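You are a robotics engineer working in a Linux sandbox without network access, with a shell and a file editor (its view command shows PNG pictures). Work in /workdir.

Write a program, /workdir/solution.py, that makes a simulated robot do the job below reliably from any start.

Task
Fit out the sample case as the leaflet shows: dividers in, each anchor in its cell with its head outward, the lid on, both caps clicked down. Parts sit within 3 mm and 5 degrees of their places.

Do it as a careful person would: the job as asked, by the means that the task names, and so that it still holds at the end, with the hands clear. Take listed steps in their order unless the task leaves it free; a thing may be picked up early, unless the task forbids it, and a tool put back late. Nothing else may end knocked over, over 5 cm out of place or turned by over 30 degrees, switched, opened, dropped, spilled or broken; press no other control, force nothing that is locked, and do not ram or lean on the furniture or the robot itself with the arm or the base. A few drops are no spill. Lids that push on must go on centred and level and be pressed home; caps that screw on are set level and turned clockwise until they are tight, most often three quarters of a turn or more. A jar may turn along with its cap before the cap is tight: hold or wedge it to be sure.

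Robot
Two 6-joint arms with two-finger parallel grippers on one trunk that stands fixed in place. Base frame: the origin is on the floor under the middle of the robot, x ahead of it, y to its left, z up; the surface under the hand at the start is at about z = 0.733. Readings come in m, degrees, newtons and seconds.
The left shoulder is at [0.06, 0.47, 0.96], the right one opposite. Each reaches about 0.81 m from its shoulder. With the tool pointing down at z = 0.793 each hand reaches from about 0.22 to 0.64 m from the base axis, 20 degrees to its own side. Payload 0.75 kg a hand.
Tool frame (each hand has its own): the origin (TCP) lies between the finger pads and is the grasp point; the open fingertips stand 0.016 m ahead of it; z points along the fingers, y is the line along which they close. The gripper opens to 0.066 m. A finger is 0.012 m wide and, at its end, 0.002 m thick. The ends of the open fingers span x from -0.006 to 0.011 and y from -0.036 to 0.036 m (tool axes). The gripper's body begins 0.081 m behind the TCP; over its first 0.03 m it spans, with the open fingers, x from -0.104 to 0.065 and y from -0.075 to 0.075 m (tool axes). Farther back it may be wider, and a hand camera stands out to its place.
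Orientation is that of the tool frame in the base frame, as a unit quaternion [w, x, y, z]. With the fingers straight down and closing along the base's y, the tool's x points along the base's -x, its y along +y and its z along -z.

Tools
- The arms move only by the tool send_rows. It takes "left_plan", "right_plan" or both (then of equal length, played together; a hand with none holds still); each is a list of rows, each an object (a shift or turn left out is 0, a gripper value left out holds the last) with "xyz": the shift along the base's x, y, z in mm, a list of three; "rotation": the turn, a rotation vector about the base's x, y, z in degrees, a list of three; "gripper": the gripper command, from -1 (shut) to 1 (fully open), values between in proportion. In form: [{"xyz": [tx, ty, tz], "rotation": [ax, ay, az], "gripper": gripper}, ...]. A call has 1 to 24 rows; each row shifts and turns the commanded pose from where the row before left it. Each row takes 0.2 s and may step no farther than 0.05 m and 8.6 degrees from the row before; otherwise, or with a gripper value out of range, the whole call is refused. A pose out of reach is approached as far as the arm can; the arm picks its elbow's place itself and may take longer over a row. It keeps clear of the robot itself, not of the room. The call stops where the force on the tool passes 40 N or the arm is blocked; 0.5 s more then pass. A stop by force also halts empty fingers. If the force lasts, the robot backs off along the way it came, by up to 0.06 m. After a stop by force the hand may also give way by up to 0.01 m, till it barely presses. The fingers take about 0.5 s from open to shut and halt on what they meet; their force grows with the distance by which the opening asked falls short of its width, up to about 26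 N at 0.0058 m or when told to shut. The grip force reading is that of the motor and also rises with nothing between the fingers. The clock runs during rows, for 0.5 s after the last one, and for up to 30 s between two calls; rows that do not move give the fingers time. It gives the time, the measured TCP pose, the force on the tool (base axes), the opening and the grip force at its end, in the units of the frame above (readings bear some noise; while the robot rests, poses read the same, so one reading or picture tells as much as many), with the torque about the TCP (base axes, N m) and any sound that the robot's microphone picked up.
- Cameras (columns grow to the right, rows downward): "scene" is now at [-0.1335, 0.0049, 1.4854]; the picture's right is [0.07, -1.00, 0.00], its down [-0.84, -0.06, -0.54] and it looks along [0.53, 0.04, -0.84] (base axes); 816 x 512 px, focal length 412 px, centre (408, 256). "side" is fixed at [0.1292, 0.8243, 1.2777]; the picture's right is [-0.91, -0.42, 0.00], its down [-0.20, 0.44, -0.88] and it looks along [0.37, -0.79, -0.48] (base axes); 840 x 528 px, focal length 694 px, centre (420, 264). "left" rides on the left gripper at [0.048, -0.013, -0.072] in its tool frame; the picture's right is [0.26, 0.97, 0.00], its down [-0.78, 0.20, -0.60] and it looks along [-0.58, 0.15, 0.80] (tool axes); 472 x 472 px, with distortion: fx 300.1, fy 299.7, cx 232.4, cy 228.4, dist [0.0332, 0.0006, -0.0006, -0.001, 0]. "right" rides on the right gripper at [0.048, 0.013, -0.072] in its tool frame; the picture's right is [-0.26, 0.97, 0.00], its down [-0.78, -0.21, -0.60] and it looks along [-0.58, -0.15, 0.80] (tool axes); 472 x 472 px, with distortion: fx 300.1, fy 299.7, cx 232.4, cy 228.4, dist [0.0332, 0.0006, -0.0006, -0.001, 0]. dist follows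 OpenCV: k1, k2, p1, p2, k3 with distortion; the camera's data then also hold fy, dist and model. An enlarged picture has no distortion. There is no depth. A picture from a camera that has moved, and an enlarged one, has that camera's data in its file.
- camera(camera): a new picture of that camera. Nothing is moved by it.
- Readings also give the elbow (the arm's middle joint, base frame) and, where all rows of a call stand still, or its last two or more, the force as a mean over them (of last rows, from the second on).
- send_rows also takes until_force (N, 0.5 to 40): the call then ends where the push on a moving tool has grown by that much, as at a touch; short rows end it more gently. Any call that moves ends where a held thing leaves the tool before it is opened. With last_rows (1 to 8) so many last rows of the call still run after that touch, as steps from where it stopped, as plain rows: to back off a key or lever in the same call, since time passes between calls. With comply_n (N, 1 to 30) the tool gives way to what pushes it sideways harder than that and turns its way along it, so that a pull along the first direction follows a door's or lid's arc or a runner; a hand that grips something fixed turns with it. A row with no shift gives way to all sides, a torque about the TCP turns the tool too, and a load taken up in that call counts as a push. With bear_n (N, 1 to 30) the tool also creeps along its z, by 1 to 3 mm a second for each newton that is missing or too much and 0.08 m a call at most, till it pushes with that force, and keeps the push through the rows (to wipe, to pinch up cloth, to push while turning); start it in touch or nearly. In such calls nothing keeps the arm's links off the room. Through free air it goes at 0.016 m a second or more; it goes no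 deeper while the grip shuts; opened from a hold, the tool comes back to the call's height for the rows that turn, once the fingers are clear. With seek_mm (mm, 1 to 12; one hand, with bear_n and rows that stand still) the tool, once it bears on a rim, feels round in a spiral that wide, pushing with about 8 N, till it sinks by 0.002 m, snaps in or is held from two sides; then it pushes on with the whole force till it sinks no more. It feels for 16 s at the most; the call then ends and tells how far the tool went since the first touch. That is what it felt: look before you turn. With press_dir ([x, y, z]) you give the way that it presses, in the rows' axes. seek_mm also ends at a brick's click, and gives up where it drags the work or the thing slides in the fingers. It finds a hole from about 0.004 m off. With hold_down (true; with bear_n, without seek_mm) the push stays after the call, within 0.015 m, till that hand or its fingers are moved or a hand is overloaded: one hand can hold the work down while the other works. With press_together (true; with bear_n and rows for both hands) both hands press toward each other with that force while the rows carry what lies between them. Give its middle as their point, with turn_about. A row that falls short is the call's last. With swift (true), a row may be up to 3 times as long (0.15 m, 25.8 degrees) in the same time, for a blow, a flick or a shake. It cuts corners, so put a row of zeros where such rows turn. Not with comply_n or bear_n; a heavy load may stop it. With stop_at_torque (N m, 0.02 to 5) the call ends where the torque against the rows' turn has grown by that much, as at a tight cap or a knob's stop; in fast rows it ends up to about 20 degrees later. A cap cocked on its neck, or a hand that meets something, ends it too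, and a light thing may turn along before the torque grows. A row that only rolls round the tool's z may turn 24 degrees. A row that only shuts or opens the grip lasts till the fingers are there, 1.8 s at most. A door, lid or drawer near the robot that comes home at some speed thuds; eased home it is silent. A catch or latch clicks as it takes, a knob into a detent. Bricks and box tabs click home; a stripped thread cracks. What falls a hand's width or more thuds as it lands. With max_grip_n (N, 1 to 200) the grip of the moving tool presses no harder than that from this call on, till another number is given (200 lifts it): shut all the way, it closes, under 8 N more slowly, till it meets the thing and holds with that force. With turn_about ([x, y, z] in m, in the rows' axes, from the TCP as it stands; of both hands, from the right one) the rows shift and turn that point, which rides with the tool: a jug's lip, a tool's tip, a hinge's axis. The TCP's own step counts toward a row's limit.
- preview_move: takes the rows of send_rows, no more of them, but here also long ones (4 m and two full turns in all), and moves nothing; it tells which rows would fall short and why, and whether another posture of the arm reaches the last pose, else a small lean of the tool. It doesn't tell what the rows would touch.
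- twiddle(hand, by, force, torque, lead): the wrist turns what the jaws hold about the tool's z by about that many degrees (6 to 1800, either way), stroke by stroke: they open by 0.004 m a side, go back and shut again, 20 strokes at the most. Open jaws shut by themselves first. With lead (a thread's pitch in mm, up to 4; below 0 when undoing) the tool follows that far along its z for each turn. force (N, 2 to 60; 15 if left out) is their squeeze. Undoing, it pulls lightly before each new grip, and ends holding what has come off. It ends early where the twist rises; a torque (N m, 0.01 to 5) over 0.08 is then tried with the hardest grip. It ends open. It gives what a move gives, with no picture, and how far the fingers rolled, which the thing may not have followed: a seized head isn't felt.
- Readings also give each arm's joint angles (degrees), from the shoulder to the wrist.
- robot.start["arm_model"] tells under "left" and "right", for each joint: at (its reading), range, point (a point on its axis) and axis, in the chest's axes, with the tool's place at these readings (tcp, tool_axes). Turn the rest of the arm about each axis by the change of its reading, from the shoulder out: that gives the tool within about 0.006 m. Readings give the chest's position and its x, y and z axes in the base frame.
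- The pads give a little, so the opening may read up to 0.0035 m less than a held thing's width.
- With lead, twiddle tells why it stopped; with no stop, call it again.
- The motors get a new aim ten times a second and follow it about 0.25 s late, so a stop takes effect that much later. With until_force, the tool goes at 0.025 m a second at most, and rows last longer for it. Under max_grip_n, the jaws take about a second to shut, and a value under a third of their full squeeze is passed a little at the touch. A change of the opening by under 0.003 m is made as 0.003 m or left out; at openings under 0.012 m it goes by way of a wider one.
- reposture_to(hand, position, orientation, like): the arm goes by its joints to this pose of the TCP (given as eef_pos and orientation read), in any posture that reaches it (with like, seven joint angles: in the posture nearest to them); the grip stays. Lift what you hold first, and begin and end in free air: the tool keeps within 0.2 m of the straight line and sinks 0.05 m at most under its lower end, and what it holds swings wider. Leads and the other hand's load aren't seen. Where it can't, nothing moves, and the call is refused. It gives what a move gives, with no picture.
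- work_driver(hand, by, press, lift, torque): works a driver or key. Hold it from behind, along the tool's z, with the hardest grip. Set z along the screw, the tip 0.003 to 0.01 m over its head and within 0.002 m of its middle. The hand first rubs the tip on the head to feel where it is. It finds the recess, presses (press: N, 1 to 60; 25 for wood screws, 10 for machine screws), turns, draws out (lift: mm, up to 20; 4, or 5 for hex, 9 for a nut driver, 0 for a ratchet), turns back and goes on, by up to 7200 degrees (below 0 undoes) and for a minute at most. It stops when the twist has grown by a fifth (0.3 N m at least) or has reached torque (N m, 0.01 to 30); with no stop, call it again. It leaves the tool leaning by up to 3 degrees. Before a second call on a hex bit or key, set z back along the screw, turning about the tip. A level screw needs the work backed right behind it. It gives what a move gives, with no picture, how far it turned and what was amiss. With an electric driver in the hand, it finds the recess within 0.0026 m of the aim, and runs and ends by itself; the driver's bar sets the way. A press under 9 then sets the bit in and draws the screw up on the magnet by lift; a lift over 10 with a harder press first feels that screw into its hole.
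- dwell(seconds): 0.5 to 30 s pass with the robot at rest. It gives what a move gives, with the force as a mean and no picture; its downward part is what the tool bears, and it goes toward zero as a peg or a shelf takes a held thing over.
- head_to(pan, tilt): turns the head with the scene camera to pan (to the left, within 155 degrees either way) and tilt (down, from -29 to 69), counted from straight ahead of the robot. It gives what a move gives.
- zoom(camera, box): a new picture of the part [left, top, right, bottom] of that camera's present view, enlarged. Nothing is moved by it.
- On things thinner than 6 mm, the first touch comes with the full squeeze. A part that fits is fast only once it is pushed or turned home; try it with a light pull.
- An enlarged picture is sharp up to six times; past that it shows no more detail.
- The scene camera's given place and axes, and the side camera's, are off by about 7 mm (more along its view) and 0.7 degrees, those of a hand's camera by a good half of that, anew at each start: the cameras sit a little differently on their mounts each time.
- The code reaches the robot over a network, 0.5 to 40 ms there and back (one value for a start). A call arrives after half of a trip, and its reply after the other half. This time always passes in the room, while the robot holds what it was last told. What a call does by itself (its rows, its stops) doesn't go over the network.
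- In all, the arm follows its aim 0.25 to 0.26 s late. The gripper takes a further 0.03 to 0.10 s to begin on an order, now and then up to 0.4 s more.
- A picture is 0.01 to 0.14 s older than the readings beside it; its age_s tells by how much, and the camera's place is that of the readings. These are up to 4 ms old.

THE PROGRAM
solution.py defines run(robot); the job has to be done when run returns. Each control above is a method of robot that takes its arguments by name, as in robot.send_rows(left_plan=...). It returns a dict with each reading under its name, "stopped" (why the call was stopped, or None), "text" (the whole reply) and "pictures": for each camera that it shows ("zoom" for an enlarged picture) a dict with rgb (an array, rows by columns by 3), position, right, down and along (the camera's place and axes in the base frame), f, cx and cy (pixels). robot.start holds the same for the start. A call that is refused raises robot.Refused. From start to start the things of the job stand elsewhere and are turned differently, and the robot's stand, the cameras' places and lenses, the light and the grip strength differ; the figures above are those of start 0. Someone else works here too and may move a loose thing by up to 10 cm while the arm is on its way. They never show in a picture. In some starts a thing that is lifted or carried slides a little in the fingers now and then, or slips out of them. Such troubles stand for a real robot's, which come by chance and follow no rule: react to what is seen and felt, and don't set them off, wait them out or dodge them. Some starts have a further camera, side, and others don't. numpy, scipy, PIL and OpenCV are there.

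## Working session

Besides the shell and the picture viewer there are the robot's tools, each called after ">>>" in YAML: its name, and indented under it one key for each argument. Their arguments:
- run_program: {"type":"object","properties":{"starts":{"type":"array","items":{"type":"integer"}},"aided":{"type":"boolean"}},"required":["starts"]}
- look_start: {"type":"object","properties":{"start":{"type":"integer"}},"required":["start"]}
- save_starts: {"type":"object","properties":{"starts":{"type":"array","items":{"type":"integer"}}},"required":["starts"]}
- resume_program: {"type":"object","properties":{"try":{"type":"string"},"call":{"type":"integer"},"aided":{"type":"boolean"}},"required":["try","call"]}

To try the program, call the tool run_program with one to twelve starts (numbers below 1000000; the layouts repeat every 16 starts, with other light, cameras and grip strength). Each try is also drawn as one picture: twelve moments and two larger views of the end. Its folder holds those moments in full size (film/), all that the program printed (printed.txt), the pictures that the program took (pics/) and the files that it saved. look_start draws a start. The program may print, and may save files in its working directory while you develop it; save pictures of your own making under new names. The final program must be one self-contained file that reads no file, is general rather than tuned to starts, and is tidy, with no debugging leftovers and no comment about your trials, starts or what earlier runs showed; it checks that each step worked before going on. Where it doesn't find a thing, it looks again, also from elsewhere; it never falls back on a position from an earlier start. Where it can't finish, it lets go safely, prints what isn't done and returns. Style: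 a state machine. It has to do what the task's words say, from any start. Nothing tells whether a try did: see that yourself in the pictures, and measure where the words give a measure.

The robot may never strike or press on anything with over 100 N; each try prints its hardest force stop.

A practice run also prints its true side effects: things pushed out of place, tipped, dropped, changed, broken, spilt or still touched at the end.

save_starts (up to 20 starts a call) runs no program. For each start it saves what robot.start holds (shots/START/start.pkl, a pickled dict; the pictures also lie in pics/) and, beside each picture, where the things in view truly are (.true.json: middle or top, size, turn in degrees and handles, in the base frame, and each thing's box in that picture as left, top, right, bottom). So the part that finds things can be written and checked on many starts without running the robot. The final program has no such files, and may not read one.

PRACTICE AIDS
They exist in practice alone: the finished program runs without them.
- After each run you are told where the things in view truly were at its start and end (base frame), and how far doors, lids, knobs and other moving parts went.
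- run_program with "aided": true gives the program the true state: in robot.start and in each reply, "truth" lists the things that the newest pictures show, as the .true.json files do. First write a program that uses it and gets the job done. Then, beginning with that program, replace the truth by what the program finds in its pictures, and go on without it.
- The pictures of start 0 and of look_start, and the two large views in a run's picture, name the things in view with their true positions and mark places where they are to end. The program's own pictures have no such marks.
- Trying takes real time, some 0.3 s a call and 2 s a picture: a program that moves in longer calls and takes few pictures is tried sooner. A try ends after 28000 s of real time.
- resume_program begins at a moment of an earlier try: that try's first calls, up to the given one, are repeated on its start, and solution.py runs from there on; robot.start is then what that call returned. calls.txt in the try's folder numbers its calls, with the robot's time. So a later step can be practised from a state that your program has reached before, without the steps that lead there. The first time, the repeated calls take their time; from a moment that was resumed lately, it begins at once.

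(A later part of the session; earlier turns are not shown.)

```bash
cd /workdir && cat src/10_head.py src/20_models.py src/30_vision.py
```

```text
"""Fits out the anchor sample case: dividers, anchors, lid and caps.

Every part has a small solid model. Its outline is fitted to the camera pictures, which gives the poses of
the parts and of the hands in one table-level frame. The soft arms are steered by those poses.
Lengths are in mm; angles are in radians unless a name or docstring says degrees.
"""
import collections
import contextlib
import copy
import itertools

import cv2
import numpy as np
from scipy.linalg import block_diag
from scipy.optimize import linear_sum_assignment
from scipy.spatial import ConvexHull
from scipy.spatial.transform import Rotation

# ---------------------------------------------------------------------------------------------- poses

DEG = np.pi / 180
UP = np.array([0.0, 0.0, 1.0])


def pose_of(position=(0, 0, 0), axes=None):
    pose = np.eye(4)
    pose[:3, 3] = position
    if axes is not None:
        pose[:3, :3] = axes
    return pose


def shift(x=0.0, y=0.0, z=0.0):
    return pose_of((x, y, z))


def rotation(vector):
    return cv2.Rodrigues(np.array(vector, float))[0]


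def turn(x=0.0, y=0.0, z=0.0):
    return pose_of(axes=rotation((x, y, z)))


def rotvec(axes):
    return Rotation.from_matrix(axes[:3, :3]).as_rotvec()


def inverse(pose):
    return pose_of(-pose[:3, :3].T @ pose[:3, 3], pose[:3, :3].T)


def apply(pose, points):
    return np.asarray(points, float) @ pose[:3, :3].T + pose[:3, 3]


def difference(goal, pose):
    """The shift and the turn, both in the outer axes, that take pose to goal."""
    return np.r_[goal[:3, 3] - pose[:3, 3], rotvec(goal[:3, :3] @ pose[:3, :3].T)]


def moved(pose, step):
    """The counterpart of difference: moved(pose, difference(goal, pose)) is goal."""
    return pose_of(pose[:3, 3] + step[:3], rotation(step[3:]) @ pose[:3, :3])


def raised(pose, height):
    return shift(z=height) @ pose


def bearing(vector):
    return np.arctan2(vector[1], vector[0])


def yaw_of(pose):
    return bearing(pose[:2, 0])


def flat(pose):
    """The pose, let down level onto the table."""
    return shift(*pose[:2, 3]) @ turn(z=yaw_of(pose))


def wrap(angle):
    return (angle + np.pi) % (2 * np.pi) - np.pi


def norm(vector):
    return float(np.linalg.norm(vector))


def unit(vector):
    return np.asarray(vector, float) / max(norm(vector), 1e-12)


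def first(entry):
    return entry[0]


def spread(x=0.0, y=0.0, z=0.0, rx=0.0, ry=0.0, rz=0.0):
    """Standard deviations or tolerances of a pose, given in mm and degrees."""
    return np.array([x, y, z, rx * DEG, ry * DEG, rz * DEG])


class Frame:
    """A pose that is counted from a parent frame, or from the table if it has none."""

    def __init__(self, pose=None, parent=None):
        self.pose = np.eye(4) if pose is None else pose
        self.parent = parent

    def world(self):
        return self.pose if self.parent is None else self.parent.world() @ self.pose

    def place(self, world, parent=None):
        self.parent = parent
        self.pose = world if parent is None else inverse(parent.world()) @ world

    @contextlib.contextmanager
    def imagined_at(self, world):
        pose, parent = self.pose, self.parent
        self.place(world)
        yield
        self.pose, self.parent = pose, parent

    def level_axes(self):
        """Takes a small shift and turn from the frame's own axes to level ones with the same yaw."""
        world = self.world()
        axes = (turn(z=-yaw_of(world)) @ world)[:3, :3]
        return block_diag(axes, axes)

    def lineage(self):
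        return [self] + ([] if self.parent is None else self.parent.lineage())


# --------------------------------------------------------------------------------------------- models

TABLE, WOOD, FELT, RED, WHITE, BLACK, GOLD, SILVER, BRASS, RACK, PAPER, UNKNOWN = range(12)

CASE_X, CASE_Y, WALL = 117.5, 96.5, 8.0
FLOOR, RIM = 6.0, 36.0
PIN_X, PIN_TOP = 126.5, 49.7
CROSS_HALF, LONG_HALF, DIVIDER_HEIGHT = 91.0, 112.0, 29.0
GROOVES = (-54.0, -18.0, 18.0, 54.0)
RACK_PITCH, RACK_FLOOR = 26.0, 9.0
LID_X, LID_Y, LID_FRAME, LID_HEIGHT, LID_PANE = 135.5, 96.5, 8.0, 4.2, 3.5
HANDLE_X, HANDLE_Y, HANDLE_TOP = 5.9, 30.0, 22.7
CAP_RADIUS, CAP_HEIGHT = 10.0, 17.7
SLEEVE_RADIUS, WASHER_RADIUS = 7.0, 12.0
FINGERTIP, FULL_GAP = 16.0, 66.0
USUAL_TABLE_HEIGHT = 733.0

# The leaflet's plan, seen from the labelled side: x to the right, y to the back.
CELL_X = {GOLD: -55.5, SILVER: 55.5}
CELL_Y = {"eye": 72.0, "hook": 36.0, "dome": 0.0, "stud": -36.0, "countersunk": -72.0}
METAL_NAME = {GOLD: "gold", SILVER: "silver"}
WASHER_AT = {"eye": 10.4, "hook": 10.4, "dome": 27.0, "stud": 31.0, "countersunk": 47.0}


class Shape:
    """A union of convex pieces, each given as (colour, corner points)."""

    def __init__(self, pieces):
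        points, planes, edges, first_plane, middles = [], [], [], [], []
        for number, (_, corners) in enumerate(pieces):
            hull = ConvexHull(corners)
            _, first, face = np.unique(hull.equations.round(4) + 0.0, axis=0, return_index=True,
                                       return_inverse=True)
            face = face.ravel() + len(planes)
            for here, corner in itertools.product(range(len(face)), range(3)):
                there = hull.neighbors[here, corner]
                if here < there and face[here] != face[there]:
                    ends = np.delete(hull.simplices[here], corner) + len(points)
                    edges.append([*ends, face[here], face[there], number])
            first_plane.append(len(planes))
            planes.extend(hull.equations[first])
            points.extend(corners)
            middles.append(np.mean(corners, axis=0))
        self.points, self.planes, self.edges = np.array(points, float), np.array(planes), np.array(edges)
        self.first_plane, self.middles = np.array(first_plane), np.array(middles)
        self.colours = np.array([colour for colour, _ in pieces])
        self.pieces = [np.array(corners, float) for _, corners in pieces]
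        self.low, self.high = self.points.min(axis=0), self.points.max(axis=0)

    def hit(self, origin, rays):
        """How far along each ray the shape is met (inf if it isn't), and the colour there."""
        depth, colour = np.full(len(rays), np.inf), np.zeros(len(rays), int)
        rays = np.where(np.abs(rays) < 1e-9, 1e-9, rays)
        a, b = (self.low - origin) / rays, (self.high - origin) / rays
        near = np.flatnonzero(np.minimum(a, b).max(axis=1) <= np.maximum(a, b).min(axis=1))
        if len(near):
            rate = (rays[near] @ self.planes[:, :3].T + 1e-12).astype(np.float32)
            reach = -(self.planes[:, :3] @ origin + self.planes[:, 3]).astype(np.float32) / rate
            enter = np.maximum.reduceat(np.where(rate < 0, reach, -np.inf), self.first_plane, axis=1)
            leave = np.minimum.reduceat(np.where(rate > 0, reach, np.inf), self.first_plane, axis=1)
            enter[(enter > leave) | (enter < 1.0)] = np.inf
            depth[near], colour[near] = enter.min(axis=1), self.colours[enter.argmin(axis=1)]
        return depth, colour

    def distance(self, points, limit):
        """About how near the nearest of the points comes to the shape, if that is under the limit."""
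        points = points[np.all((points > self.low - limit) & (points < self.high + limit), axis=1)]
        heights = points @ self.planes[:, :3].T + self.planes[:, 3]
        return np.maximum.reduceat(heights, self.first_plane, axis=1).min(initial=limit)

    def wireframe(self, spacing):
        """Points along the edges."""
        return np.vstack([np.linspace(a, b, int(norm(b - a) / spacing) + 2) for a, b in self.points[self.edges[:, :2]]])


class Body(Frame):
    """A thing with a shape, and perhaps with a pane, the shape of a part that can be seen through."""

    pane = None

    def __init__(self, name, shape, pose=None, parent=None):
        super().__init__(pose, parent)
        self.name, self.shape = name, shape


def box(xs, ys, zs):
    return np.array(list(itertools.product(xs, ys, zs)), float)


def lathe(profile, axis, sides=20):
    """A solid of revolution about x (axis 0) or z (axis 2), from (height, radius) pairs."""
    angles = np.arange(sides) * 2 * np.pi / sides
    grow = 2 / (1 + np.cos(np.pi / sides)) if sides > 6 else 1.0
    rings = [[h, grow * r * np.cos(a), grow * r * np.sin(a)] for h, r in profile for a in angles]
    return np.roll(rings, axis, axis=1)


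def plate(outline):
    return np.array([[x, y, z] for x, z in outline for y in (-1.5, 1.5)], float)


def case_shape():
    inner_x, inner_y, heights = CASE_X - WALL, CASE_Y - WALL, (FLOOR, RIM)
    pieces = [(WOOD, box((-CASE_X, CASE_X), (-CASE_Y, CASE_Y), (0, FLOOR - 0.1))),
              (FELT, box((-inner_x - 3, inner_x + 3), (-inner_y - 3, inner_y + 3), (1, FLOOR)))]
    stops = (-inner_y - 5,) + GROOVES + (inner_y + 5,)
    for s in (-1, 1):
        pieces += [(WOOD, box((-CASE_X, CASE_X), (s * (inner_y + 3), s * CASE_Y), heights)),
                   (WOOD, box((s * (inner_x + 3), s * CASE_X), (-CASE_Y, CASE_Y), heights)),
                   (WOOD, box((s * CASE_X, s * (PIN_X + 9)), (-12, 12), (0, RIM))),
                   (BRASS, lathe([(RIM, 4), (PIN_TOP - 1.5, 4), (PIN_TOP, 2.5)], 2) + [s * PIN_X, 0, 0])]
        pieces += [(WOOD, box((t * 1.9, t * inner_x), (s * inner_y, s * (inner_y + 3)), heights))
                   for t in (-1, 1)]
        pieces += [(WOOD, box((s * inner_x, s * (inner_x + 3)), (a + 1.9, b - 1.9), heights))
                   for a, b in zip(stops, stops[1:])]
    return Shape(pieces)


def divider_shape(colour, half, slots, slots_up):
    """A divider along x, with the middle of its lower edge at the origin."""
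    top, middle = DIVIDER_HEIGHT, DIVIDER_HEIGHT / 2
    outlines = [[(-half, middle), (-half, 1.5), (1.5 - half, 0), (half - 1.5, 0), (half, 1.5), (half, middle)]]
    stops = (-half - 1.9,) + slots + (half + 1.9,)
    for a, b in zip(stops, stops[1:]):
        a, b = a + 1.9, b - 1.9
        outlines.append([(a, middle), (a, top - 2.5), (a + 1.5, top), (b - 1.5, top), (b, top - 2.5), (b, middle)])
    return Shape([(colour, plate([(x, z if slots_up else top - z) for x, z in outline])) for outline in outlines])


def rack_shape():
    """The rack's slots run along x; the cross divider's slot lies at its -y end."""
    pieces = [(RACK, box((-75, 75), (-64, 64), (0, RACK_FLOOR)))]
    stops = [-66] + [RACK_PITCH * i for i in range(-2, 3)] + [66]
    for x, (a, b) in itertools.product((-60, 60), zip(stops, stops[1:])):
        pieces.append((RACK, box((x - 10, x + 10), (a + 2, b - 2), (RACK_FLOOR, RACK_FLOOR + 9))))
    return Shape(pieces)


def lid_shape():
    pieces = [(BLACK, box((-HANDLE_X, HANDLE_X), (-HANDLE_Y, HANDLE_Y), (LID_PANE, HANDLE_TOP)))]
    for s in (-1, 1):
        pieces.append((RED, box((-LID_X, LID_X), (s * (LID_Y - LID_FRAME), s * LID_Y), (0, LID_HEIGHT))))
        pieces += [(RED, box((s * (LID_X - LID_FRAME), s * LID_X), (t * 14, t * LID_Y), (0, LID_HEIGHT)))
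                   for t in (-1, 1)]
    return Shape(pieces)


def cap_shape():
    return Shape([(BLACK, lathe([(0, CAP_RADIUS), (CAP_HEIGHT - 2.5, CAP_RADIUS), (CAP_HEIGHT, 7)], 2, 32))])


def anchor_shape(metal, head):
    """An anchor along x, with its middle at the origin and its head toward +x."""
    at, tail = WASHER_AT[head], -49.5 if head in ("eye", "hook") else -49.0
    solids = [lathe([(tail, SLEEVE_RADIUS), (tail + 12, 5.5)], 0),
              lathe([(tail + 12, SLEEVE_RADIUS), (at, SLEEVE_RADIUS)], 0)]
    if head == "countersunk":
        solids.append(lathe([(at - 6, SLEEVE_RADIUS), (at, WASHER_RADIUS), (at + 2, WASHER_RADIUS)], 0))
    else:
        solids += [lathe([(at, WASHER_RADIUS), (at + 2.2, WASHER_RADIUS)], 0),
                   lathe([(at + 2.2, 9.0), (at + 10, 9.0)], 0, 12)]
    if head == "stud":
        solids.append(lathe([(41, 4.7), (47.5, 4.7), (49, 3.5)], 0, 12))
    elif head == "dome":
        solids.append(lathe([(37, 8), (41, 8), (44, 7.4), (46.6, 5.7), (48.4, 3.1), (49, 0.8)], 0, 12))
    elif head != "countersunk":
        solids.append(lathe([(20, 3.5), (25, 3.5)], 0, 8))
        section = lathe([(0, 3.3)], 0, 10) + [0, -10.5, 0]
        angles = np.linspace(-60, 170, 11) if head == "hook" else np.linspace(0, 360, 16)
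        rings = [apply(shift(x=34.7) @ turn(z=(a + 90) * DEG), section) for a in angles]
        solids += [np.vstack(pair) for pair in zip(rings, rings[1:])]
    return Shape([(metal, solid) for solid in solids])


def lying_anchor(head):
    """The pose of an anchor that rests on its tail and its washer, over the spot under its middle."""
    slope = (WASHER_RADIUS - SLEEVE_RADIUS) / (WASHER_AT[head] + 49)
    return shift(z=SLEEVE_RADIUS + 49 * slope) @ turn(y=-np.arctan(slope))


def finger_shape(side, colour, margin=0.0):
    """A finger in the tool's axes, with the inner edge of its tip at y = 0."""
    sections = [(-margin, 0.5, 10.4, 0.0, 2.0), (52, -18.3, 20.8, 5.2, 24.6)]
    if margin:
        sections += [(62, -31, 26, 6.0, 31), (80, -31, 26, 7.5, 31)]
    return Shape([(colour, np.vstack([box((x0 - margin, x1 + margin), (side * (y0 - margin), side * (y1 + margin)),
                                          [FINGERTIP - h]) for h, x0, x1, y0, y1 in sections]))])


def palm_shape():
    return Shape([(UNKNOWN, box((-22, 22), (-78, 78), (-95, -66))),
                  (UNKNOWN, box((-38, 38), (-30, 30), (-225, -90))),
                  (UNKNOWN, box((-118, -30), (-24, 24), (-132, -86))),
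                  (UNKNOWN, box((22, 66), (-24, 24), (-115, -69)))])


def forearm_shape():
    """From the wrist, at the origin, along x to the elbow."""
    return Shape([(UNKNOWN, box((-30, 320), (-40, 40), (-35, 35)))])


def platform_shape():
    """The plate on which the arms stand, in the base frame."""
    return Shape([(UNKNOWN, box((-60, 178), (-640, 640), (790, 833)))])


def leaflet_shape():
    """The board leans toward +x. Only its lower part is seen against the table."""
    return Shape([(colour, apply(turn(y=32 * DEG), box((0, 4), (-212, 212), heights)))
                  for colour, heights in ((PAPER, (0, 110)), (UNKNOWN, (110, 304)))])


# --------------------------------------------------------------------------------------------- vision

# Per colour, counted from the table's green: mean log(red / green), log(blue / green) and log(brightness),
# their standard deviations, and the correlation of the first two.
PALETTE = np.array([
    [0.00, 0.00, -0.10, 0.032, 0.042, 0.35, -0.45],
    [0.46, -0.29, -0.42, 0.065, 0.080, 0.40, -0.3],
    [0.04, 0.29, -0.70, 0.045, 0.060, 0.35, -0.6],
    [1.00, -0.08, -0.55, 0.200, 0.070, 0.40, -0.2],
    [0.15, 0.025, -0.05, 0.040, 0.040, 0.45, -0.4],
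    [0.12, 0.10, -1.05, 0.045, 0.055, 0.30, -0.3],
    [0.27, -0.14, 0.00, 0.070, 0.070, 0.40, -0.5],
    [0.085, 0.12, 0.15, 0.045, 0.045, 0.38, 0.1],
    [0.45, -0.93, -0.45, 0.140, 0.250, 0.45, -0.7],
    [0.335, -0.215, -0.75, 0.045, 0.055, 0.35, -0.4],
    [0.11, 0.07, 0.35, 0.045, 0.050, 0.35, -0.3],
< truncated lines 364-378 >
..., -0.52, 0.030, 0.045, 0.18, -0.5],
    [0.43, 0.04, -0.20, 0.120, 0.045, 0.25, 0.0],
    [0.08, 0.08, -0.10, 0.030, 0.045, 0.35, -0.5],
    [0.18, -0.05, -0.05, 0.040, 0.055, 0.25, -0.5],
    [0.03, 0.12, 0.20, 0.040, 0.055, 0.30, -0.5],
    [0.27, -0.20, -0.30, 0.060, 0.150, 0.25, -0.5],
    [0.20, 0.00, -0.35, 0.050, 0.055, 0.25, -0.5],
]
EDGE_MARGIN = 3  # pixels from an edge at which the colours of its sides are read
MIRROR_DEPTH = 6  # pixels along its outline in which silver may mirror the table


def tints(rgb):
    """log(red / green), log(blue / green) and log(brightness)."""
    logs = np.log(rgb + 8.0)
    return np.stack([logs[..., 0] - logs[..., 1], logs[..., 2] - logs[..., 1],
                     np.log(rgb.mean(axis=-1) + 8.0)], axis=-1)


def unlikeness(tint, colour):
    """The squared distance of tints from a row of a palette, in standard deviations."""
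    model = colour.astype(np.float32)
    z, rho = (tint - model[..., :3]) / model[..., 3:6], model[..., 6]
    return (z[..., 0] ** 2 - 2 * rho * z[..., 0] * z[..., 1] + z[..., 1] ** 2) / (1 - rho ** 2) + z[..., 2] ** 2


class Camera(Frame):
    """A camera's frame (x right, y down, z ahead) and the tint in which it sees the table."""

    def __init__(self, name, picture, pose, parent=None):
        super().__init__(pose, parent)
        self.name, self.f = name, picture["f"]
        self.centre = np.array([picture["cx"], picture["cy"]])
        self.size = np.array(picture["rgb"].shape[1::-1])
        self.table_tint = None

    def box_around(self, points):
        """The part of the camera's full view that holds the points, or None if they are out of view."""
        local = apply(inverse(self.world()), points)
        pixels = local[:, :2] / np.maximum(local[:, 2:], 10) * self.f + self.centre
        low, high = np.maximum(pixels.min(axis=0), 0), np.minimum(pixels.max(axis=0), self.size)
        if np.any(high <= low):
            return None
        half = self.size * np.max(np.r_[(high - low) / self.size, 1 / 6]) / 2
        middle = np.clip((low + high) / 2, half, self.size - half)
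        return [int(round(v)) for v in np.r_[middle - half, middle + half]]


def given_pose(picture):
    """The camera's pose in the base frame, as the robot tells it."""
    axes = np.column_stack([picture["right"], picture["down"], picture["along"]])
    return pose_of(np.array(picture["position"]) * 1000, Rotation.from_matrix(axes).as_matrix())


class View:
    """A picture without distortion, and the camera that took it."""

    def __init__(self, camera, picture):
        self.camera, self.f = camera, picture["f"]
        self.centre = np.array([picture["cx"], picture["cy"]]) - 0.5
        self.rgb = cv2.GaussianBlur(np.asarray(picture["rgb"], np.float32), (0, 0), 0.7)
        self.size = np.array(self.rgb.shape[1::-1])
        self.table_tint = camera.table_tint = self.find_table_tint(camera.table_tint)

    def find_table_tint(self, guess):
        """The commonest green of the picture, or the green that is nearest to the guess."""
        tint = tints(cv2.resize(self.rgb, None, fx=0.125, fy=0.125, interpolation=cv2.INTER_AREA)).reshape(-1, 3)
        tint = tint[(np.abs(tint[:, 0] + tint[:, 1] + 0.21) < 0.09) & (tint[:, 0] < 0.03) & (tint[:, 2] > np.log(45))]
        if guess is None:
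            guesses = np.vstack([[-0.1, -0.1, np.log(120)], tint[::8]])
            guess = guesses[np.argmax((np.linalg.norm(guesses[:, None, :2] - tint[:, :2], axis=2) < 0.02).sum(axis=1))]
        for radius in (0.05, 0.03):
            near = np.linalg.norm(tint[:, :2] - guess[:2], axis=1) < radius
            if near.sum() > 60:
                guess = np.median(tint[near], axis=0)
        return guess

    def tints(self, rgb):
        return tints(rgb) - self.table_tint.astype(np.float32)

    def pixels(self, local):
        return local[..., :2] / np.maximum(local[..., 2:], 1e-3) * self.f + self.centre

    def project(self, points):
        return self.pixels(apply(inverse(self.camera.world()), points))

    def rays(self, pixels):
        return np.column_stack([(pixels - self.centre) / self.f, np.ones(len(pixels))])

    def contains(self, pixels, margin=0):
        return np.all((pixels >= margin) & (pixels <= self.size - 1 - margin), axis=-1)

    def sample(self, pixels):
        pixels = pixels.astype(np.float32)
        return cv2.remap(self.rgb, pixels[..., 0], pixels[..., 1], cv2.INTER_LINEAR, borderMode=cv2.BORDER_REPLICATE)

    def cast(self, pixels, bodies):
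        """The depth and the colour that the models predict at the pixels, and whether that lies behind a pane."""
        rays, eye = self.rays(pixels), self.camera.world()
        depth, colour, pane_depth = np.full(len(rays), np.inf), np.full(len(rays), TABLE), np.inf
        for body in bodies:
            local = inverse(body.world()) @ eye
            its_depth, its_colour = body.shape.hit(local[:3, 3], rays @ local[:3, :3].T)
            nearer = its_depth < depth
            depth[nearer], colour[nearer] = its_depth[nearer], its_colour[nearer]
            if body.pane:
                pane_depth = body.pane.hit(local[:3, 3], rays @ local[:3, :3].T)[0]
        return depth, colour, pane_depth < depth

    def silhouette(self, body, count):
        """Points spread along the silhouettes of a body's pieces (camera frame), and their outward normals."""
        shape, local = body.shape, inverse(self.camera.world()) @ body.world()
        facing = shape.planes @ inverse(local)[:, 3] > 0
        edges = shape.edges[facing[shape.edges[:, 2]] != facing[shape.edges[:, 3]]]
        a, b = apply(local, shape.points[edges[:, 0]]), apply(local, shape.points[edges[:, 1]])
        across = np.cross(a, b)
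        across *= -np.sign(np.sum(across * apply(local, shape.middles[edges[:, 4]]), axis=1))[:, None]
        low, high = (5 - self.centre) / self.f, (self.size - 6 - self.centre) / self.f
        walls = np.array([[1, 0, -low[0]], [0, 1, -low[1]], [-1, 0, high[0]], [0, -1, high[1]]])
        at_a, rate = a @ walls.T, (b - a) @ walls.T + 1e-12
        begin = np.maximum(np.where(rate > 0, -at_a / rate, 0).max(axis=1), 0)
        end = np.minimum(np.where(rate < 0, -at_a / rate, 1).min(axis=1), 1)
        seen = end > begin
        a, b, across = (a + (b - a) * begin[:, None])[seen], (a + (b - a) * end[:, None])[seen], across[seen]
        lengths = np.linalg.norm(self.pixels(b) - self.pixels(a), axis=1)
        spacing, ends = max(3.0, lengths.sum() / count), np.cumsum(lengths)
        marks = np.arange(spacing / 2, lengths.sum() - 1e-6, spacing)
        edge = np.searchsorted(ends, marks)
        share = ((ends[edge] - marks) / lengths[edge])[:, None]
        weight_a, weight_b = share / a[edge, 2:], (1 - share) / b[edge, 2:]
        normals = across[edge, :2] / (np.linalg.norm(across[edge, :2], axis=1, keepdims=True) + 1e-12)
        return (a[edge] * weight_a + b[edge] * weight_b) / (weight_a + weight_b), normals


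class Outline:
    """The places where a view should show a body's edge, and the matching edges that it shows near them."""

    def __init__(self, view, body, bodies, reach):
        self.view, self.body, self.reach = view, body, int(np.ceil(reach))
        local, normals = view.silhouette(body, 1600 if len(body.shape.pieces) > 20 else 450)
        pixels = view.pixels(local)
        probes = [pixels + normals * offset for offset in (-EDGE_MARGIN, 0.4, EDGE_MARGIN + 1)]
        depth, colour, veiled = (v.reshape(3, -1) for v in view.cast(np.vstack(probes), bodies))
        keep = ((depth[1] > local[:, 2] * (1 - 2 / view.f) - 0.5) & (colour[1] == colour[2])
                & (colour[0] != colour[2]) & np.isin(colour[0], body.shape.colours) & np.all(colour != UNKNOWN, axis=0))
        self.points = apply(inverse(body.world()) @ view.camera.world(), local[keep])
        self.pixels, self.normals = pixels[keep], normals[keep]
        self.colours, self.veiled = colour[::2, keep, None], veiled[::2, keep, None, None]
        self.count = int(keep.sum())
        self.offsets, self.quality = self.find_edges() if self.count else (None, None)
        self.misfit = np.full(self.count, np.inf)

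    def find_edges(self):
        """Along each normal, the offsets of the three likeliest edges, and how likely they are."""
        margin, depth = EDGE_MARGIN, MIRROR_DEPTH if SILVER in self.body.shape.colours else 0
        steps = np.arange(-self.reach - margin - depth, self.reach + margin + 1)
        line = self.pixels[:, None] + steps[None, :, None] * self.normals[:, None]
        along = (self.normals[:, ::-1] * [1, -1])[:, None]
        rgb = np.mean([self.view.sample(line + along * k) for k in (-1.5, 0, 1.5)], axis=0)
        tint = self.view.tints(rgb)
        plain, in_cell = (unlikeness(tint, np.where(self.veiled, PANE_PALETTE[self.colours], palette[self.colours]))
                          for palette in (PALETTE, CELL_PALETTE))
        as_inside, as_outside = np.minimum(plain, in_cell + 2)
        inward = 1 / (1 + ((as_inside + 3) / (as_outside + 3)) ** 2)
        within, without = inward / (1 + (as_inside / 30) ** 2), (1 - inward) / (1 + (as_outside / 30) ** 2)
        match = (np.max([within[:, k:k + 2 * self.reach + 1] for k in range(depth + 1)], axis=0)
                 * without[:, depth + 2 * margin:])
        change = rgb[:, depth + 2:] - rgb[:, depth:-2]
        change = np.linalg.norm(change - 0.7 * change.mean(axis=2, keepdims=True), axis=2)
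        before, here, after = (change[:, margin - 1 + k:change.shape[1] - margin + 1 + k] for k in (-1, 0, 1))
        score = match * ((here >= before) & (here > after)) * here / (here + 6)
        best = np.argsort(-score, axis=1)[:, :3]
        fraction = (after - before) / (2 * np.maximum(2 * here - before - after, 1e-6))
        return best - self.reach + np.take_along_axis(fraction, best, 1), np.take_along_axis(score, best, 1)

    def common_shift(self):
        """The offsets along the normals under the one shift in the picture that suits the most edges."""
        width = max(1.5, self.reach / 7)
        steps = np.arange(-7, 8) * self.reach / 7
        shifts = np.array([s for s in itertools.product(steps, steps) if norm(s) <= self.reach + 0.1])
        offsets = shifts @ self.normals.T
        votes = (self.quality / (1 + ((self.offsets - offsets[..., None]) / width) ** 2)).max(axis=2).sum(axis=1)
        return offsets[np.argmax(votes * (1 - 0.15 * np.linalg.norm(shifts, axis=1) / self.reach))]

    def equations(self, frames, width, expected=0.0):
        """The misfits in pixels, their weights, and how they change with small motions of the frames."""
        view, eye = self.view, self.view.camera.world()
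        world = apply(self.body.world(), self.points)
        local = apply(inverse(eye), world)
        misfits = self.offsets - np.sum((view.pixels(local) - self.pixels) * self.normals, axis=1)[:, None]
        weights = self.quality * (self.quality > 0.08) / (1 + ((misfits.T - expected).T / width) ** 2) ** 2
        pick = np.arange(self.count), weights.argmax(axis=1)
        self.misfit = np.where(weights[pick] > 0, misfits[pick], np.inf)
        slope = np.column_stack([self.normals, -np.sum(self.normals * local[:, :2], axis=1) / local[:, 2]])
        slope = (slope * view.f / local[:, 2:]) @ eye[:3, :3].T
        rows = np.zeros((self.count, 6 * len(frames)))
        for i, frame in enumerate(frames):
            sign = (frame in self.body.lineage()) - (frame in view.camera.lineage())
            if sign:
                pose = frame.world()
                rows[:, 6 * i:6 * i + 3] = sign * slope @ pose[:3, :3]
                rows[:, 6 * i + 3:6 * i + 6] = sign * np.cross(world - pose[:3, 3], slope) @ pose[:3, :3]
        return misfits[pick], weights[pick], rows


class Fit:
    """Moves the free frames until the targets' outlines lie on the edges that the views show.

    free gives for each such frame how far it may be off, as standard deviations in its level axes.
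    bodies are all that may be in the pictures. reach is how far off an edge is sought, in mm at the target.
    """

    def __init__(self, views, targets, bodies, free, reach):
        self.frames = list(free)
        self.before = [frame.pose for frame in self.frames]
        self.stiffness = block_diag(*[frame.level_axes().T @ np.diag(1 / np.maximum(free[frame], 1e-5) ** 2)
                                      @ frame.level_axes() for frame in self.frames])
        self.information = self.stiffness
        reaches = [reach]
        while reaches[-1] > 1.6:
            reaches.append(reaches[-1] / 3)
        for stage, distance in enumerate(reaches):
            outlines = (Outline(view, body, bodies, self.in_pixels(distance, view, body))
                        for view in views for body in targets)
            self.outlines = [outline for outline in outlines if outline.count >= 4]
            if stage == 0 and reach > 2:
                self.step(0.3, [outline.common_shift() for outline in self.outlines])
            for width in (0.4, 0.25, 0.15, 0.1):
                self.step(width)

    @staticmethod
    def in_pixels(distance, view, body):
        depth = norm(body.world()[:3, 3] - view.camera.world()[:3, 3])
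        return np.clip(distance * view.f / max(depth, 90), 4, 70)

    def step(self, width, expected=None):
        local = [difference(inverse(before) @ frame.pose, np.eye(4)) for frame, before in zip(self.frames, self.before)]
        matrix, vector = self.stiffness.copy(), -self.stiffness @ np.concatenate(local)
        for i, outline in enumerate(self.outlines):
            misfits, weights, rows = outline.equations(self.frames, max(1.2, width * outline.reach),
                                                       0.0 if expected is None else expected[i])
            matrix += rows.T @ (rows * weights[:, None])
            vector += rows.T @ (weights * misfits)
        self.information = matrix
        for frame, change in zip(self.frames, np.linalg.solve(matrix, vector).reshape(-1, 6)):
            frame.pose = frame.pose @ moved(np.eye(4), change)

    def misfits(self, body=None, camera=None):
        return np.concatenate([np.zeros(0)] + [o.misfit for o in self.outlines
                                               if body in (None, o.body) and camera in (None, o.view.camera)])

    def matches(self, body=None, camera=None):
        """How many points of the outline lie on an edge."""
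        return int(np.sum(np.abs(self.misfits(body, camera)) < 1.5))

    def share(self, body=None, camera=None):
        """The share of the outline that lies on an edge."""
        return self.matches(body, camera) / max(len(self.misfits(body, camera)), 10)

    def covariance(self, frame):
        at = 6 * self.frames.index(frame)
        return np.linalg.inv(self.information)[at:at + 6, at:at + 6]

    def undo(self):
        for frame, pose in zip(self.frames, self.before):
            frame.pose = pose
```

```bash
cd /workdir && cat src/60_arm.py src/70_parts.py
```

```text
# ----------------------------------------------------------------------------------------------- arms

PINCH = shift(5.4, 0, FINGERTIP)  # the point between the fingertips, in the tool's frame


class Setback(Exception):
    """A step has not worked out."""


class Link:
    """The robot's controls and its latest readings."""

    def __init__(self, robot):
        self.robot, self.readings = robot, robot.start

    def act(self, control, **arguments):
        try:
            self.readings = getattr(self.robot, control)(**arguments)
        except self.robot.Refused as refusal:
            raise Setback(f"{control} was refused: {refusal}") from refusal
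        return self.readings

    def picture(self, camera, part=None):
        """A picture without distortion of a camera's whole view, or of a part of it."""
        height, width = self.robot.start["pictures"][camera]["rgb"].shape[:2]
        return self.robot.zoom(camera=camera, box=part or [0, 0, width, height])["pictures"]["zoom"]


class Drive:
    """Takes an arm's joints to given angles in spite of their sag and friction."""

    FRICTION = np.array([0.23, 0.71, 0.41, 0.07, 0.06, 0.30]) * DEG
    STIFFNESS = np.array([43, 265, 227, 10, 37, 10]) * 1000  # N mm per radian

    def __init__(self, link, side):
        self.link, self.side, self.chain = link, side, Chain(link.robot.start, side)
        self.command, self.gain = self.command_for(self.joints()), 0.9

    def reading(self, name):
        return np.array(self.link.readings[f"{self.side}_{name}"])

    def pose(self):
        return pose_of(self.reading("eef_pos") * 1000,
                       Rotation.from_quat(np.roll(self.reading("orientation"), -1)).as_matrix())

    def joints(self):
        return self.chain.refine(self.pose(), self.reading("joint angles")[JOINTS] * DEG)

    def command_for(self, joints, heading=0.0):
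        """The pose to ask for so that the joints, coming along with the given signs, stop at these angles."""
        pose, rates = self.chain.forward(joints)
        hand = WRIST_BEHIND * np.cross(rates[3:].T, pose[:3, 2])[:, 2] / 300
        wrist = rates[2] / 300 - hand
        sag = [0, 0.833 * wrist[1] - 0.342 * wrist[2] + 0.103 * hand[1] - 0.175,
               0.601 * wrist[2] + 0.442 * hand[2] + 0.06, 0.74 * hand[3], 0, 0]
        return self.chain.forward(joints + np.array(sag) * DEG + heading * self.FRICTION)[0]

    def rows_to(self, command):
        step, self.command = difference(command, self.command), command
        count = int(max(norm(step[:3]) / 48, norm(step[3:]) / (8.4 * DEG))) + 1
        return [{"xyz": (step[:3] / count).tolist(), "rotation": (step[3:] / count / DEG).tolist()}
                for _ in range(count)]

    def rows_along(self, path):
        reached, heading, rows = self.joints(), np.zeros(6), []
        for joints in path:
            moving = np.abs(joints - reached) > 0.03 * DEG
            heading, reached = np.where(moving, np.sign(joints - reached), heading), np.where(moving, joints, reached)
            rows += self.rows_to(self.command_for(joints, heading))
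        return rows

    def send(self, rows, **options):
        """Plays the rows. Where they end early, the commanded pose is known only roughly afterwards."""
        for first in range(0, len(rows), 24):
            reply = self.link.act("send_rows", **{f"{self.side}_plan": rows[first:first + 24]}, **options)
            reason = reply["stopped"] or ("out of reach" if "out of reach" in reply["text"] else None)
            if reason:
                self.command, self.gain = self.command_for(self.joints()), 0.9
                raise Setback(f"the {self.side} arm stopped: {reason}")

    def trim(self, wanted):
        """Learns from the miss at the end of a move through free air."""
        miss = difference(self.pose(), self.chain.forward(wanted)[0])
        limit = spread(16, 16, 16, 3, 3, 3) * self.gain ** 2
        self.command = moved(self.command, np.clip(miss * self.gain, -limit, limit))
        self.gain = max(0.25, self.gain * 0.7)


class Arm:
    """An arm with its hand and camera, steered in the table's frame."""

    def __init__(self, link, side):
        self.link, self.side, self.sign = link, side, 1 if side == "left" else -1
        self.drive = Drive(link, side)
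        self.calibration, self.correction = Calibration(self.drive.chain), np.zeros(6)
        self.hand, self.forearm = Body("hand", palm_shape()), Body("forearm", forearm_shape())
        self.fingers = [Body("finger", finger_shape(k, UNKNOWN, 1.0), parent=self.hand) for k in (-1, 1)]
        self.bodies = [self.hand, self.forearm] + self.fingers
        picture = link.picture(side)
        self.camera = Camera(side, picture, inverse(self.drive.pose()) @ given_pose(picture), self.hand)
        self.plan, self.grip, self.calibrated = None, Frame(PINCH, self.hand), False
        self.update()

    @property
    def chain(self):
        return self.calibration.chain

    @property
    def gap(self):
        return float(self.drive.reading("finger_gap")) * 1000

    @property
    def held(self):
        return self.plan.part if self.plan else None

    def feels(self, width):
        """Whether the shut fingers have stopped on something that wide."""
        return max(0.8, width - 4.5) < self.gap < width + 2

    def update(self):
        self.hand.pose = moved(self.chain.forward(self.drive.joints())[0], self.correction)
        for k, finger in zip((-1, 1), self.fingers):
            finger.pose = shift(y=k * self.gap / 2)
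        wrist = wrist_of(self.hand.pose)
        back = unit(self.drive.reading("elbow") * 1000 - USUAL_TABLE_HEIGHT * UP - wrist)
        self.forearm.pose = shift(*wrist) @ turn(z=bearing(back)) @ turn(y=-np.arcsin(back[2]))

    def seen_at(self, covariance):
        """Takes over the hand's pose as just fitted, with its covariance in the hand's axes."""
        joints, axes = self.drive.joints(), block_diag(self.hand.pose[:3, :3], self.hand.pose[:3, :3])
        self.calibration.learn(joints, self.hand.pose, axes @ covariance @ axes.T)
        self.correction = difference(self.hand.pose, self.chain.forward(joints)[0])

    def view(self, points=None):
        """The whole view of the hand's camera, or a close-up of some points."""
        return View(self.camera, self.link.picture(self.side, None if points is None else self.camera.box_around(points)))

    def within_reach(self, pose):
        """The pose, drawn toward the shoulder if the arm would have to stretch out for it."""
        inward = unit((self.chain.shoulder - wrist_of(pose)) * [1, 1, 0])
        return shift(*inward * max(0, self.chain.stretch(pose) - 594)) @ pose

    def path(self, goals, pace, start=None):
        """Joint angles, one set for each row, on straight lines through the goals, slowing down at each."""
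        path = [self.drive.joints() if start is None else self.chain.solve(start)]
        for goal in (moved(goal, -self.correction) for goal in goals):
            first, last = path[-1], self.chain.solve(goal)
            origin = self.chain.forward(first)[0]
            way = difference(goal, origin)
            count = int(max(norm(way[:3]) / pace, max(norm(way[3:]), abs(last - first)[5]) / (5.5 * DEG))) + 2
            for share in (1 - np.cos(np.pi * np.arange(1, count) / count)) / 2:
                joints = first + (last - first) * share
                pose = pose_of(origin[:3, 3] + way[:3] * share, self.chain.forward(joints)[0][:3, :3])
                path.append(self.chain.solve(pose) if self.chain.stretch(pose) < 595 else joints)
            path.append(last)
        return path[1:]

    def go(self, *goals, gap=None, pace=28, free=True):
        """Moves the hand through the goals, by about pace mm a row. free tells that it will touch nothing."""
        path = self.path(goals, pace)
        rows = self.drive.rows_along(path) + [{}, {}]
        if gap is not None:
            rows[0]["gripper"] = 2 * gap / FULL_GAP - 1
        self.play(rows)
        if free:
            self.drive.trim(path[-1])

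    def is_at(self, goal, points, tolerance):
        """Whether points of the hand's frame are within the tolerance (level, upright) of their places at the goal."""
        miss = apply(self.hand.pose, points) - apply(goal, points)
        return np.linalg.norm(miss[:, :2], axis=1).max() < tolerance[0] and np.abs(miss[:, 2]).max() < tolerance[1]

    def settle(self, goal, points, tolerance):
        """Goes to a goal nearby, with a few more tries if the readings show a miss."""
        for _ in range(4):
            self.go(goal, pace=6)
            if self.is_at(goal, points, tolerance):
                break

    def press(self, force):
        """Presses straight down with the fingertips, by about force N, and eases off. Tells whether it clicked."""
        joints = self.drive.joints()
        pose, rates = self.drive.chain.forward(joints)
        give = rates.T @ np.r_[-UP, np.cross(pose[:3, :3] @ PINCH[:3, 3], -UP)] / Drive.STIFFNESS
        forces = np.linspace(0, force, int(force / 2.5) + 2)
        heard = ""
        for stroke, heading in ((forces, np.sign(give)), (forces[::-2], 0.0), ([0], 0.0)):
            self.play([row for step in stroke
                       for row in self.drive.rows_to(self.drive.command_for(joints + give * step, heading))] + [{}])
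            heard += self.link.readings["text"]
        return "click" in heard.lower()

    def hold(self, plan):
        """From now on the plan's part moves with the hand, by way of the grip, in which it may slide."""
        self.plan, self.grip.pose = plan, PINCH
        plan.part.place(plan.part.world(), self.grip)

    def rise(self, height):
        self.go(self.within_reach(raised(self.hand.pose, height)), pace=8)

    def set_gap(self, gap):
        self.play([{"gripper": 2 * gap / FULL_GAP - 1}, {}])

    def play(self, rows, **options):
        try:
            self.drive.send(rows, **options)
        finally:
            self.update()

    def park_pose(self):
        """Out of the way, with the camera looking across the table between the open fingers."""
        return shift(290, self.sign * 520, 300) @ downward(self.sign * 108 * DEG)

    def find_camera(self):
        """Measures where the camera sits on the hand, from how it sees the fingers."""
        fingers = [Body("finger", finger_shape(k, BLACK), shift(y=k * self.gap / 2), self.hand) for k in (-1, 1)]
        view, given, results = self.view(), self.camera.pose, []
        for offset in sorted(itertools.product((0, -11, 11, -22, 22), (0, -11, 11, -22, 22), (0, -14, 14)), key=norm):
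            self.camera.pose = given @ shift(*offset)
            Fit([view], fingers, fingers, {self.camera: spread(8, 8, 8)}, 12)
            fit = Fit([view], fingers, fingers, {self.camera: spread(5, 5, 5, 0.3, 0.3, 0.3)}, 4)
            results.append((fit.share(), self.camera.pose))
            if fit.share() > 0.7:
                break
        share, pose = max(results, key=first)
        self.camera.pose = pose if share > 0.4 else given
        return share > 0.4


# ---------------------------------------------------------------------------------------------- parts

HALF_TURN = turn(z=np.pi)
QUARTER_TURNS = [turn(z=k * np.pi / 2) for k in range(4)]
ANY_COLOUR = range(WOOD, PAPER)

Grasp = collections.namedtuple("Grasp", "pose width gap cost")
Grasp.__doc__ = "The hand's pose in a part's frame, the part's width there, the opening to come with, and a handicap."


def pinch(point, yaw, lean=0, tilt=0, depth=3.0):
    """The hand's pose with its fingertips a little past a point. Angles in degrees.

    It leans about the line along which it closes; a tilt takes that line out of the level.
    """
    return (shift(*point) @ downward(yaw * DEG) @ turn(x=tilt * DEG) @ turn(y=lean * DEG)
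            @ shift(z=depth) @ inverse(PINCH))


class Part(Body):
    """A thing on the table. Its pose counts only while it is found, and so is the thing that it lies in.

    pattern, height and turns tell how to search an overview for it, and lies how it may rest on a spot found so.
    seats are the poses in the case in which it is where it belongs; entry is the height over a seat at which it
    begins to go in, and slack how far the fingers open to leave it there.
    play is how far a look may correct its pose, and perches are the ways in which it may have stuck over its seat.
    """

    pattern, height, turns, lies = None, 0, 36, [np.eye(4)]
    seats, symmetries, entry, slack = [], [np.eye(4)], 0, 14
    play, perches = spread(0.5, 0.5, rz=0.5), []

    def __init__(self, name, shape):
        super().__init__(name, shape)
        self.found = False
        self.bounds = Shape([(UNKNOWN, box(*zip(shape.low, shape.high)))]).wireframe(15)

    def known(self):
        return all(frame.found for frame in self.lineage() if isinstance(frame, Part))

    def middle(self):
        return apply(self.world(), (self.shape.low + self.shape.high) / 2)

    def corners(self, margin=0.0):
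        return apply(self.world(), box(*zip(self.shape.low - margin, self.shape.high + margin)))

    def ends(self):
        """The points of the part that must be right when it goes into its seat."""
        return np.array([[self.shape.low[0], 0, 0], [self.shape.high[0], 0, 0]])

    def miss(self, seat):
        """How far the ends of a part that lies in the case are from their places in a seat."""
        return min((apply(self.pose, self.ends()) - apply(seat @ symmetry, self.ends())
                    for symmetry in self.symmetries), key=norm)

    def sits_in(self, seat):
        return isinstance(self.parent, Case) and self.found and np.abs(self.miss(seat)).max() < 2.6

    def seated(self):
        return any(self.sits_in(seat) for seat in self.seats)

    def grasps(self, final):
        """The ways to take it: for putting it into its seat if final, else for setting it down elsewhere."""
        return []

    def hand_for(self, seat, grasp):
        """The pose of a hand that holds the part so, when the part is in its seat."""
        return seat @ grasp


class Leaflet(Part):
    pattern = [(ANY_COLOUR, [patch(222, 40)])]
    lies = [turn(z=k * np.pi / 2) @ shift(x=-40) for k in (-1, 1)]


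class Case(Part):
    pattern, height, lies = [((FELT,), [patch(CASE_X - 14, CASE_Y - 14)])], 21, QUARTER_TURNS

    def grasps(self, final):
        spots = [((x, k * (CASE_Y - WALL / 2)), 0) for x in (-80, -50, -20, 20, 50, 80) for k in (-1, 1)]
        spots += [((k * (CASE_X - WALL / 2), y), 90) for y in (-66, -38, 38, 66) for k in (-1, 1)]
        return [Grasp(pinch((*point, RIM - depth), yaw + flip, lean), WALL, gap, abs(lean) / 100 + cost)
                for point, yaw in spots for flip in (0, 180) for lean in (0, -12, 12, -25, 25, -38)
                for depth, gap, cost in ((15, 26, 0), (5, 18, 1.5))]

    @staticmethod
    def distances(points):
        """How far points of the case's frame lie outside its outline, seen from above."""
        sizes = np.abs(points[..., :2])
        return np.minimum(*[np.linalg.norm(np.maximum(sizes - half, 0), axis=-1)
                            for half in ([CASE_X, CASE_Y], [PIN_X + 9, 12])])


class Rack(Part):
    pattern = [((RED,), [patch(CROSS_HALF, 9, y=-52)]), ((WHITE,), [patch(LONG_HALF, 48, y=13)])]
    height, lies = 22, QUARTER_TURNS


class Divider(Part):
    symmetries, entry = [np.eye(4), HALF_TURN], RIM - FLOOR
    play = spread(0.5, 0.1, rx=0.3, rz=0.05)

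    def __init__(self, rack, slot):
        self.cross = slot == 0
        if self.cross:
            super().__init__("cross divider", divider_shape(RED, CROSS_HALF, GROOVES, True))
            self.seats = [shift(z=FLOOR) @ turn(z=np.pi / 2)]
        else:
            super().__init__(f"long divider {slot}", divider_shape(WHITE, LONG_HALF, (0.0,), False))
            self.seats = [shift(y=y, z=FLOOR) for y in GROOVES]
        self.pose, self.parent, self.found = shift(y=RACK_PITCH * (slot - 2), z=RACK_FLOOR), rack, True
        self.perches = [shift(z=(a + b) / 2) @ turn(y=(a - b) / (2 * self.shape.high[0]))
                        for a, b in itertools.product((0, 8, 16, 24), repeat=2)]

    def grasps(self, final):
        return [Grasp(pinch((x, 0, DIVIDER_HEIGHT - 11), yaw, lean), 3, 17, abs(lean) / 60 + abs(x) / 100)
                for x in ((0, -36, 36) if self.cross else (-20, 20, -40, 40))
                for yaw in (0, 180) for lean in (0, -10, 10, -20, 20, -30)]


class Anchor(Part):
    height, turns = 10, 24
    entry, slack = RIM - FLOOR, 3.2
    perches = [shift(y=y, z=z) @ turn(y=k * z / 60) for y in (-4, 4) for z, k in ((0, 0), (10, -1), (10, 1))]

    def __init__(self, metal, head):
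        super().__init__(f"{METAL_NAME[metal]} {head} anchor", anchor_shape(metal, head))
        self.metal, self.pattern = metal, [((metal,), [patch(46, 4.5)])]
        self.round = head not in ("eye", "hook")
        self.waist = min(0, WASHER_AT[head] - 21)  # where it is best taken
        self.shank = WASHER_AT[head] - 16 - self.waist  # how much nearer to the head it can be taken
        self.lies = [lying_anchor(head), HALF_TURN @ lying_anchor(head)]
        self.seats = [shift(CELL_X[metal], CELL_Y[head], FLOOR) @ self.lies[CELL_X[metal] < 0]]

    def sits_in(self, seat):
        return isinstance(self.parent, Case) and self.found and np.all(np.abs(self.miss(seat)) < [9, 13, 5])

    def off_centre(self):
        """How far it lies from the middle of its cell, along the cell and across it."""
        return self.miss(self.seats[0]).mean(axis=0)[:2]

    def grasps(self, final):
        if final:
            ways = [0], (0, -9, 9, -17, 17, -24, 24, -32), (0, -15, 15, -28, 28) if self.round else [0]
        else:
            ways = (0, -20, self.shank), range(-54, 37, 6), range(-45, 46, 5)
        return [Grasp(pinch((self.waist + x, 0, 0), yaw, lean, tilt, 3.5 - abs(tilt) / 30), 2 * SLEEVE_RADIUS,
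                      30 - abs(tilt) / 4, abs(lean) / 100 + abs(tilt) / 30 + abs(x) / 60)
                for yaw, x, lean, tilt in itertools.product((0, 180), *ways)]

    def touches(self):
        """The ways to put the fingertips on top of it."""
        return [Grasp(pinch((self.waist, 0, SLEEVE_RADIUS + 5 * np.sin(abs(lean) * DEG)), yaw, lean, depth=0),
                      0, 0, abs(lean) / 40) for yaw in (0, 180) for lean in (0, -9, 9, -17, 17, -24, 24, -32)]

    def hand_for(self, seat, grasp):
        """A round anchor is rolled so that the hand has no tilt."""
        return seat @ turn(x=-np.arctan(grasp[2, 1] / grasp[1, 1]) if self.round else 0) @ grasp


class Lid(Part):
    pattern = [((RED,), [patch(LID_X, 2, y=k * (LID_Y - 4)) for k in (-1, 1)]
                + [patch(2, LID_Y, x=k * (LID_X - 4)) for k in (-1, 1)])]
    height, turns = 3, 90
    pane = Shape([(UNKNOWN, box((0.5 - LID_X, LID_X - 0.5), (0.5 - LID_Y, LID_Y - 0.5), (0.5, LID_PANE - 0.1)))])
    seats, symmetries, entry, slack = [shift(z=RIM)], [np.eye(4), HALF_TURN], PIN_TOP - RIM, 18
    perches = [shift(z=(a + b) / 2) @ turn(y=(a - b) / (2 * PIN_X))
               for a, b in itertools.product((0, PIN_TOP - RIM), repeat=2)]

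    def grasps(self, final):
        ways = [(90, 2 * HANDLE_X, 32, 0), (0, 2 * HANDLE_Y, FULL_GAP, 1)]
        return [Grasp(pinch((0, 0, HANDLE_TOP - 9), yaw + flip, lean), width, gap, cost + abs(lean) / 60)
                for yaw, width, gap, cost in ways for flip in (0, 180) for lean in range(-48, 37, 6)]


class Cap(Part):
    pattern, height, turns = [((BLACK,), [lathe([(0, 8)], 2)])], 10, 1
    seats = [shift(x=k * PIN_X, z=RIM + LID_PANE) for k in (-1, 1)]
    symmetries, entry = [turn(z=yaw * DEG) for yaw in range(0, 360, 30)], PIN_TOP - RIM - LID_PANE
    play, perches = spread(0.5, 0.5), [shift(z=z) for z in (0, 5, 10)]

    def ends(self):
        return np.array([[0, 0, 0], [0, 0, 10]])

    def sits_in(self, seat):
        return isinstance(self.parent, Case) and self.found and np.all(np.abs(self.miss(seat)) < [3.5, 3.5, 9])

    def grasps(self, final):
        return [Grasp(pinch((0, 0, 10), yaw, lean), 2 * CAP_RADIUS, 36, abs(lean) / 50)
                for yaw in range(0, 360, 15) for lean in ((0, -12, 12, -24) if final else range(-55, 41, 5))]

    def touches(self):
        """The ways to put the fingertips on top of it."""
        return [Grasp(pinch((0, 0, CAP_HEIGHT), yaw, lean, depth=0), 0, 0, abs(lean) / 15)
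                for yaw in range(0, 360, 15) for lean in (0, -10, 10, -20, 20)]
```

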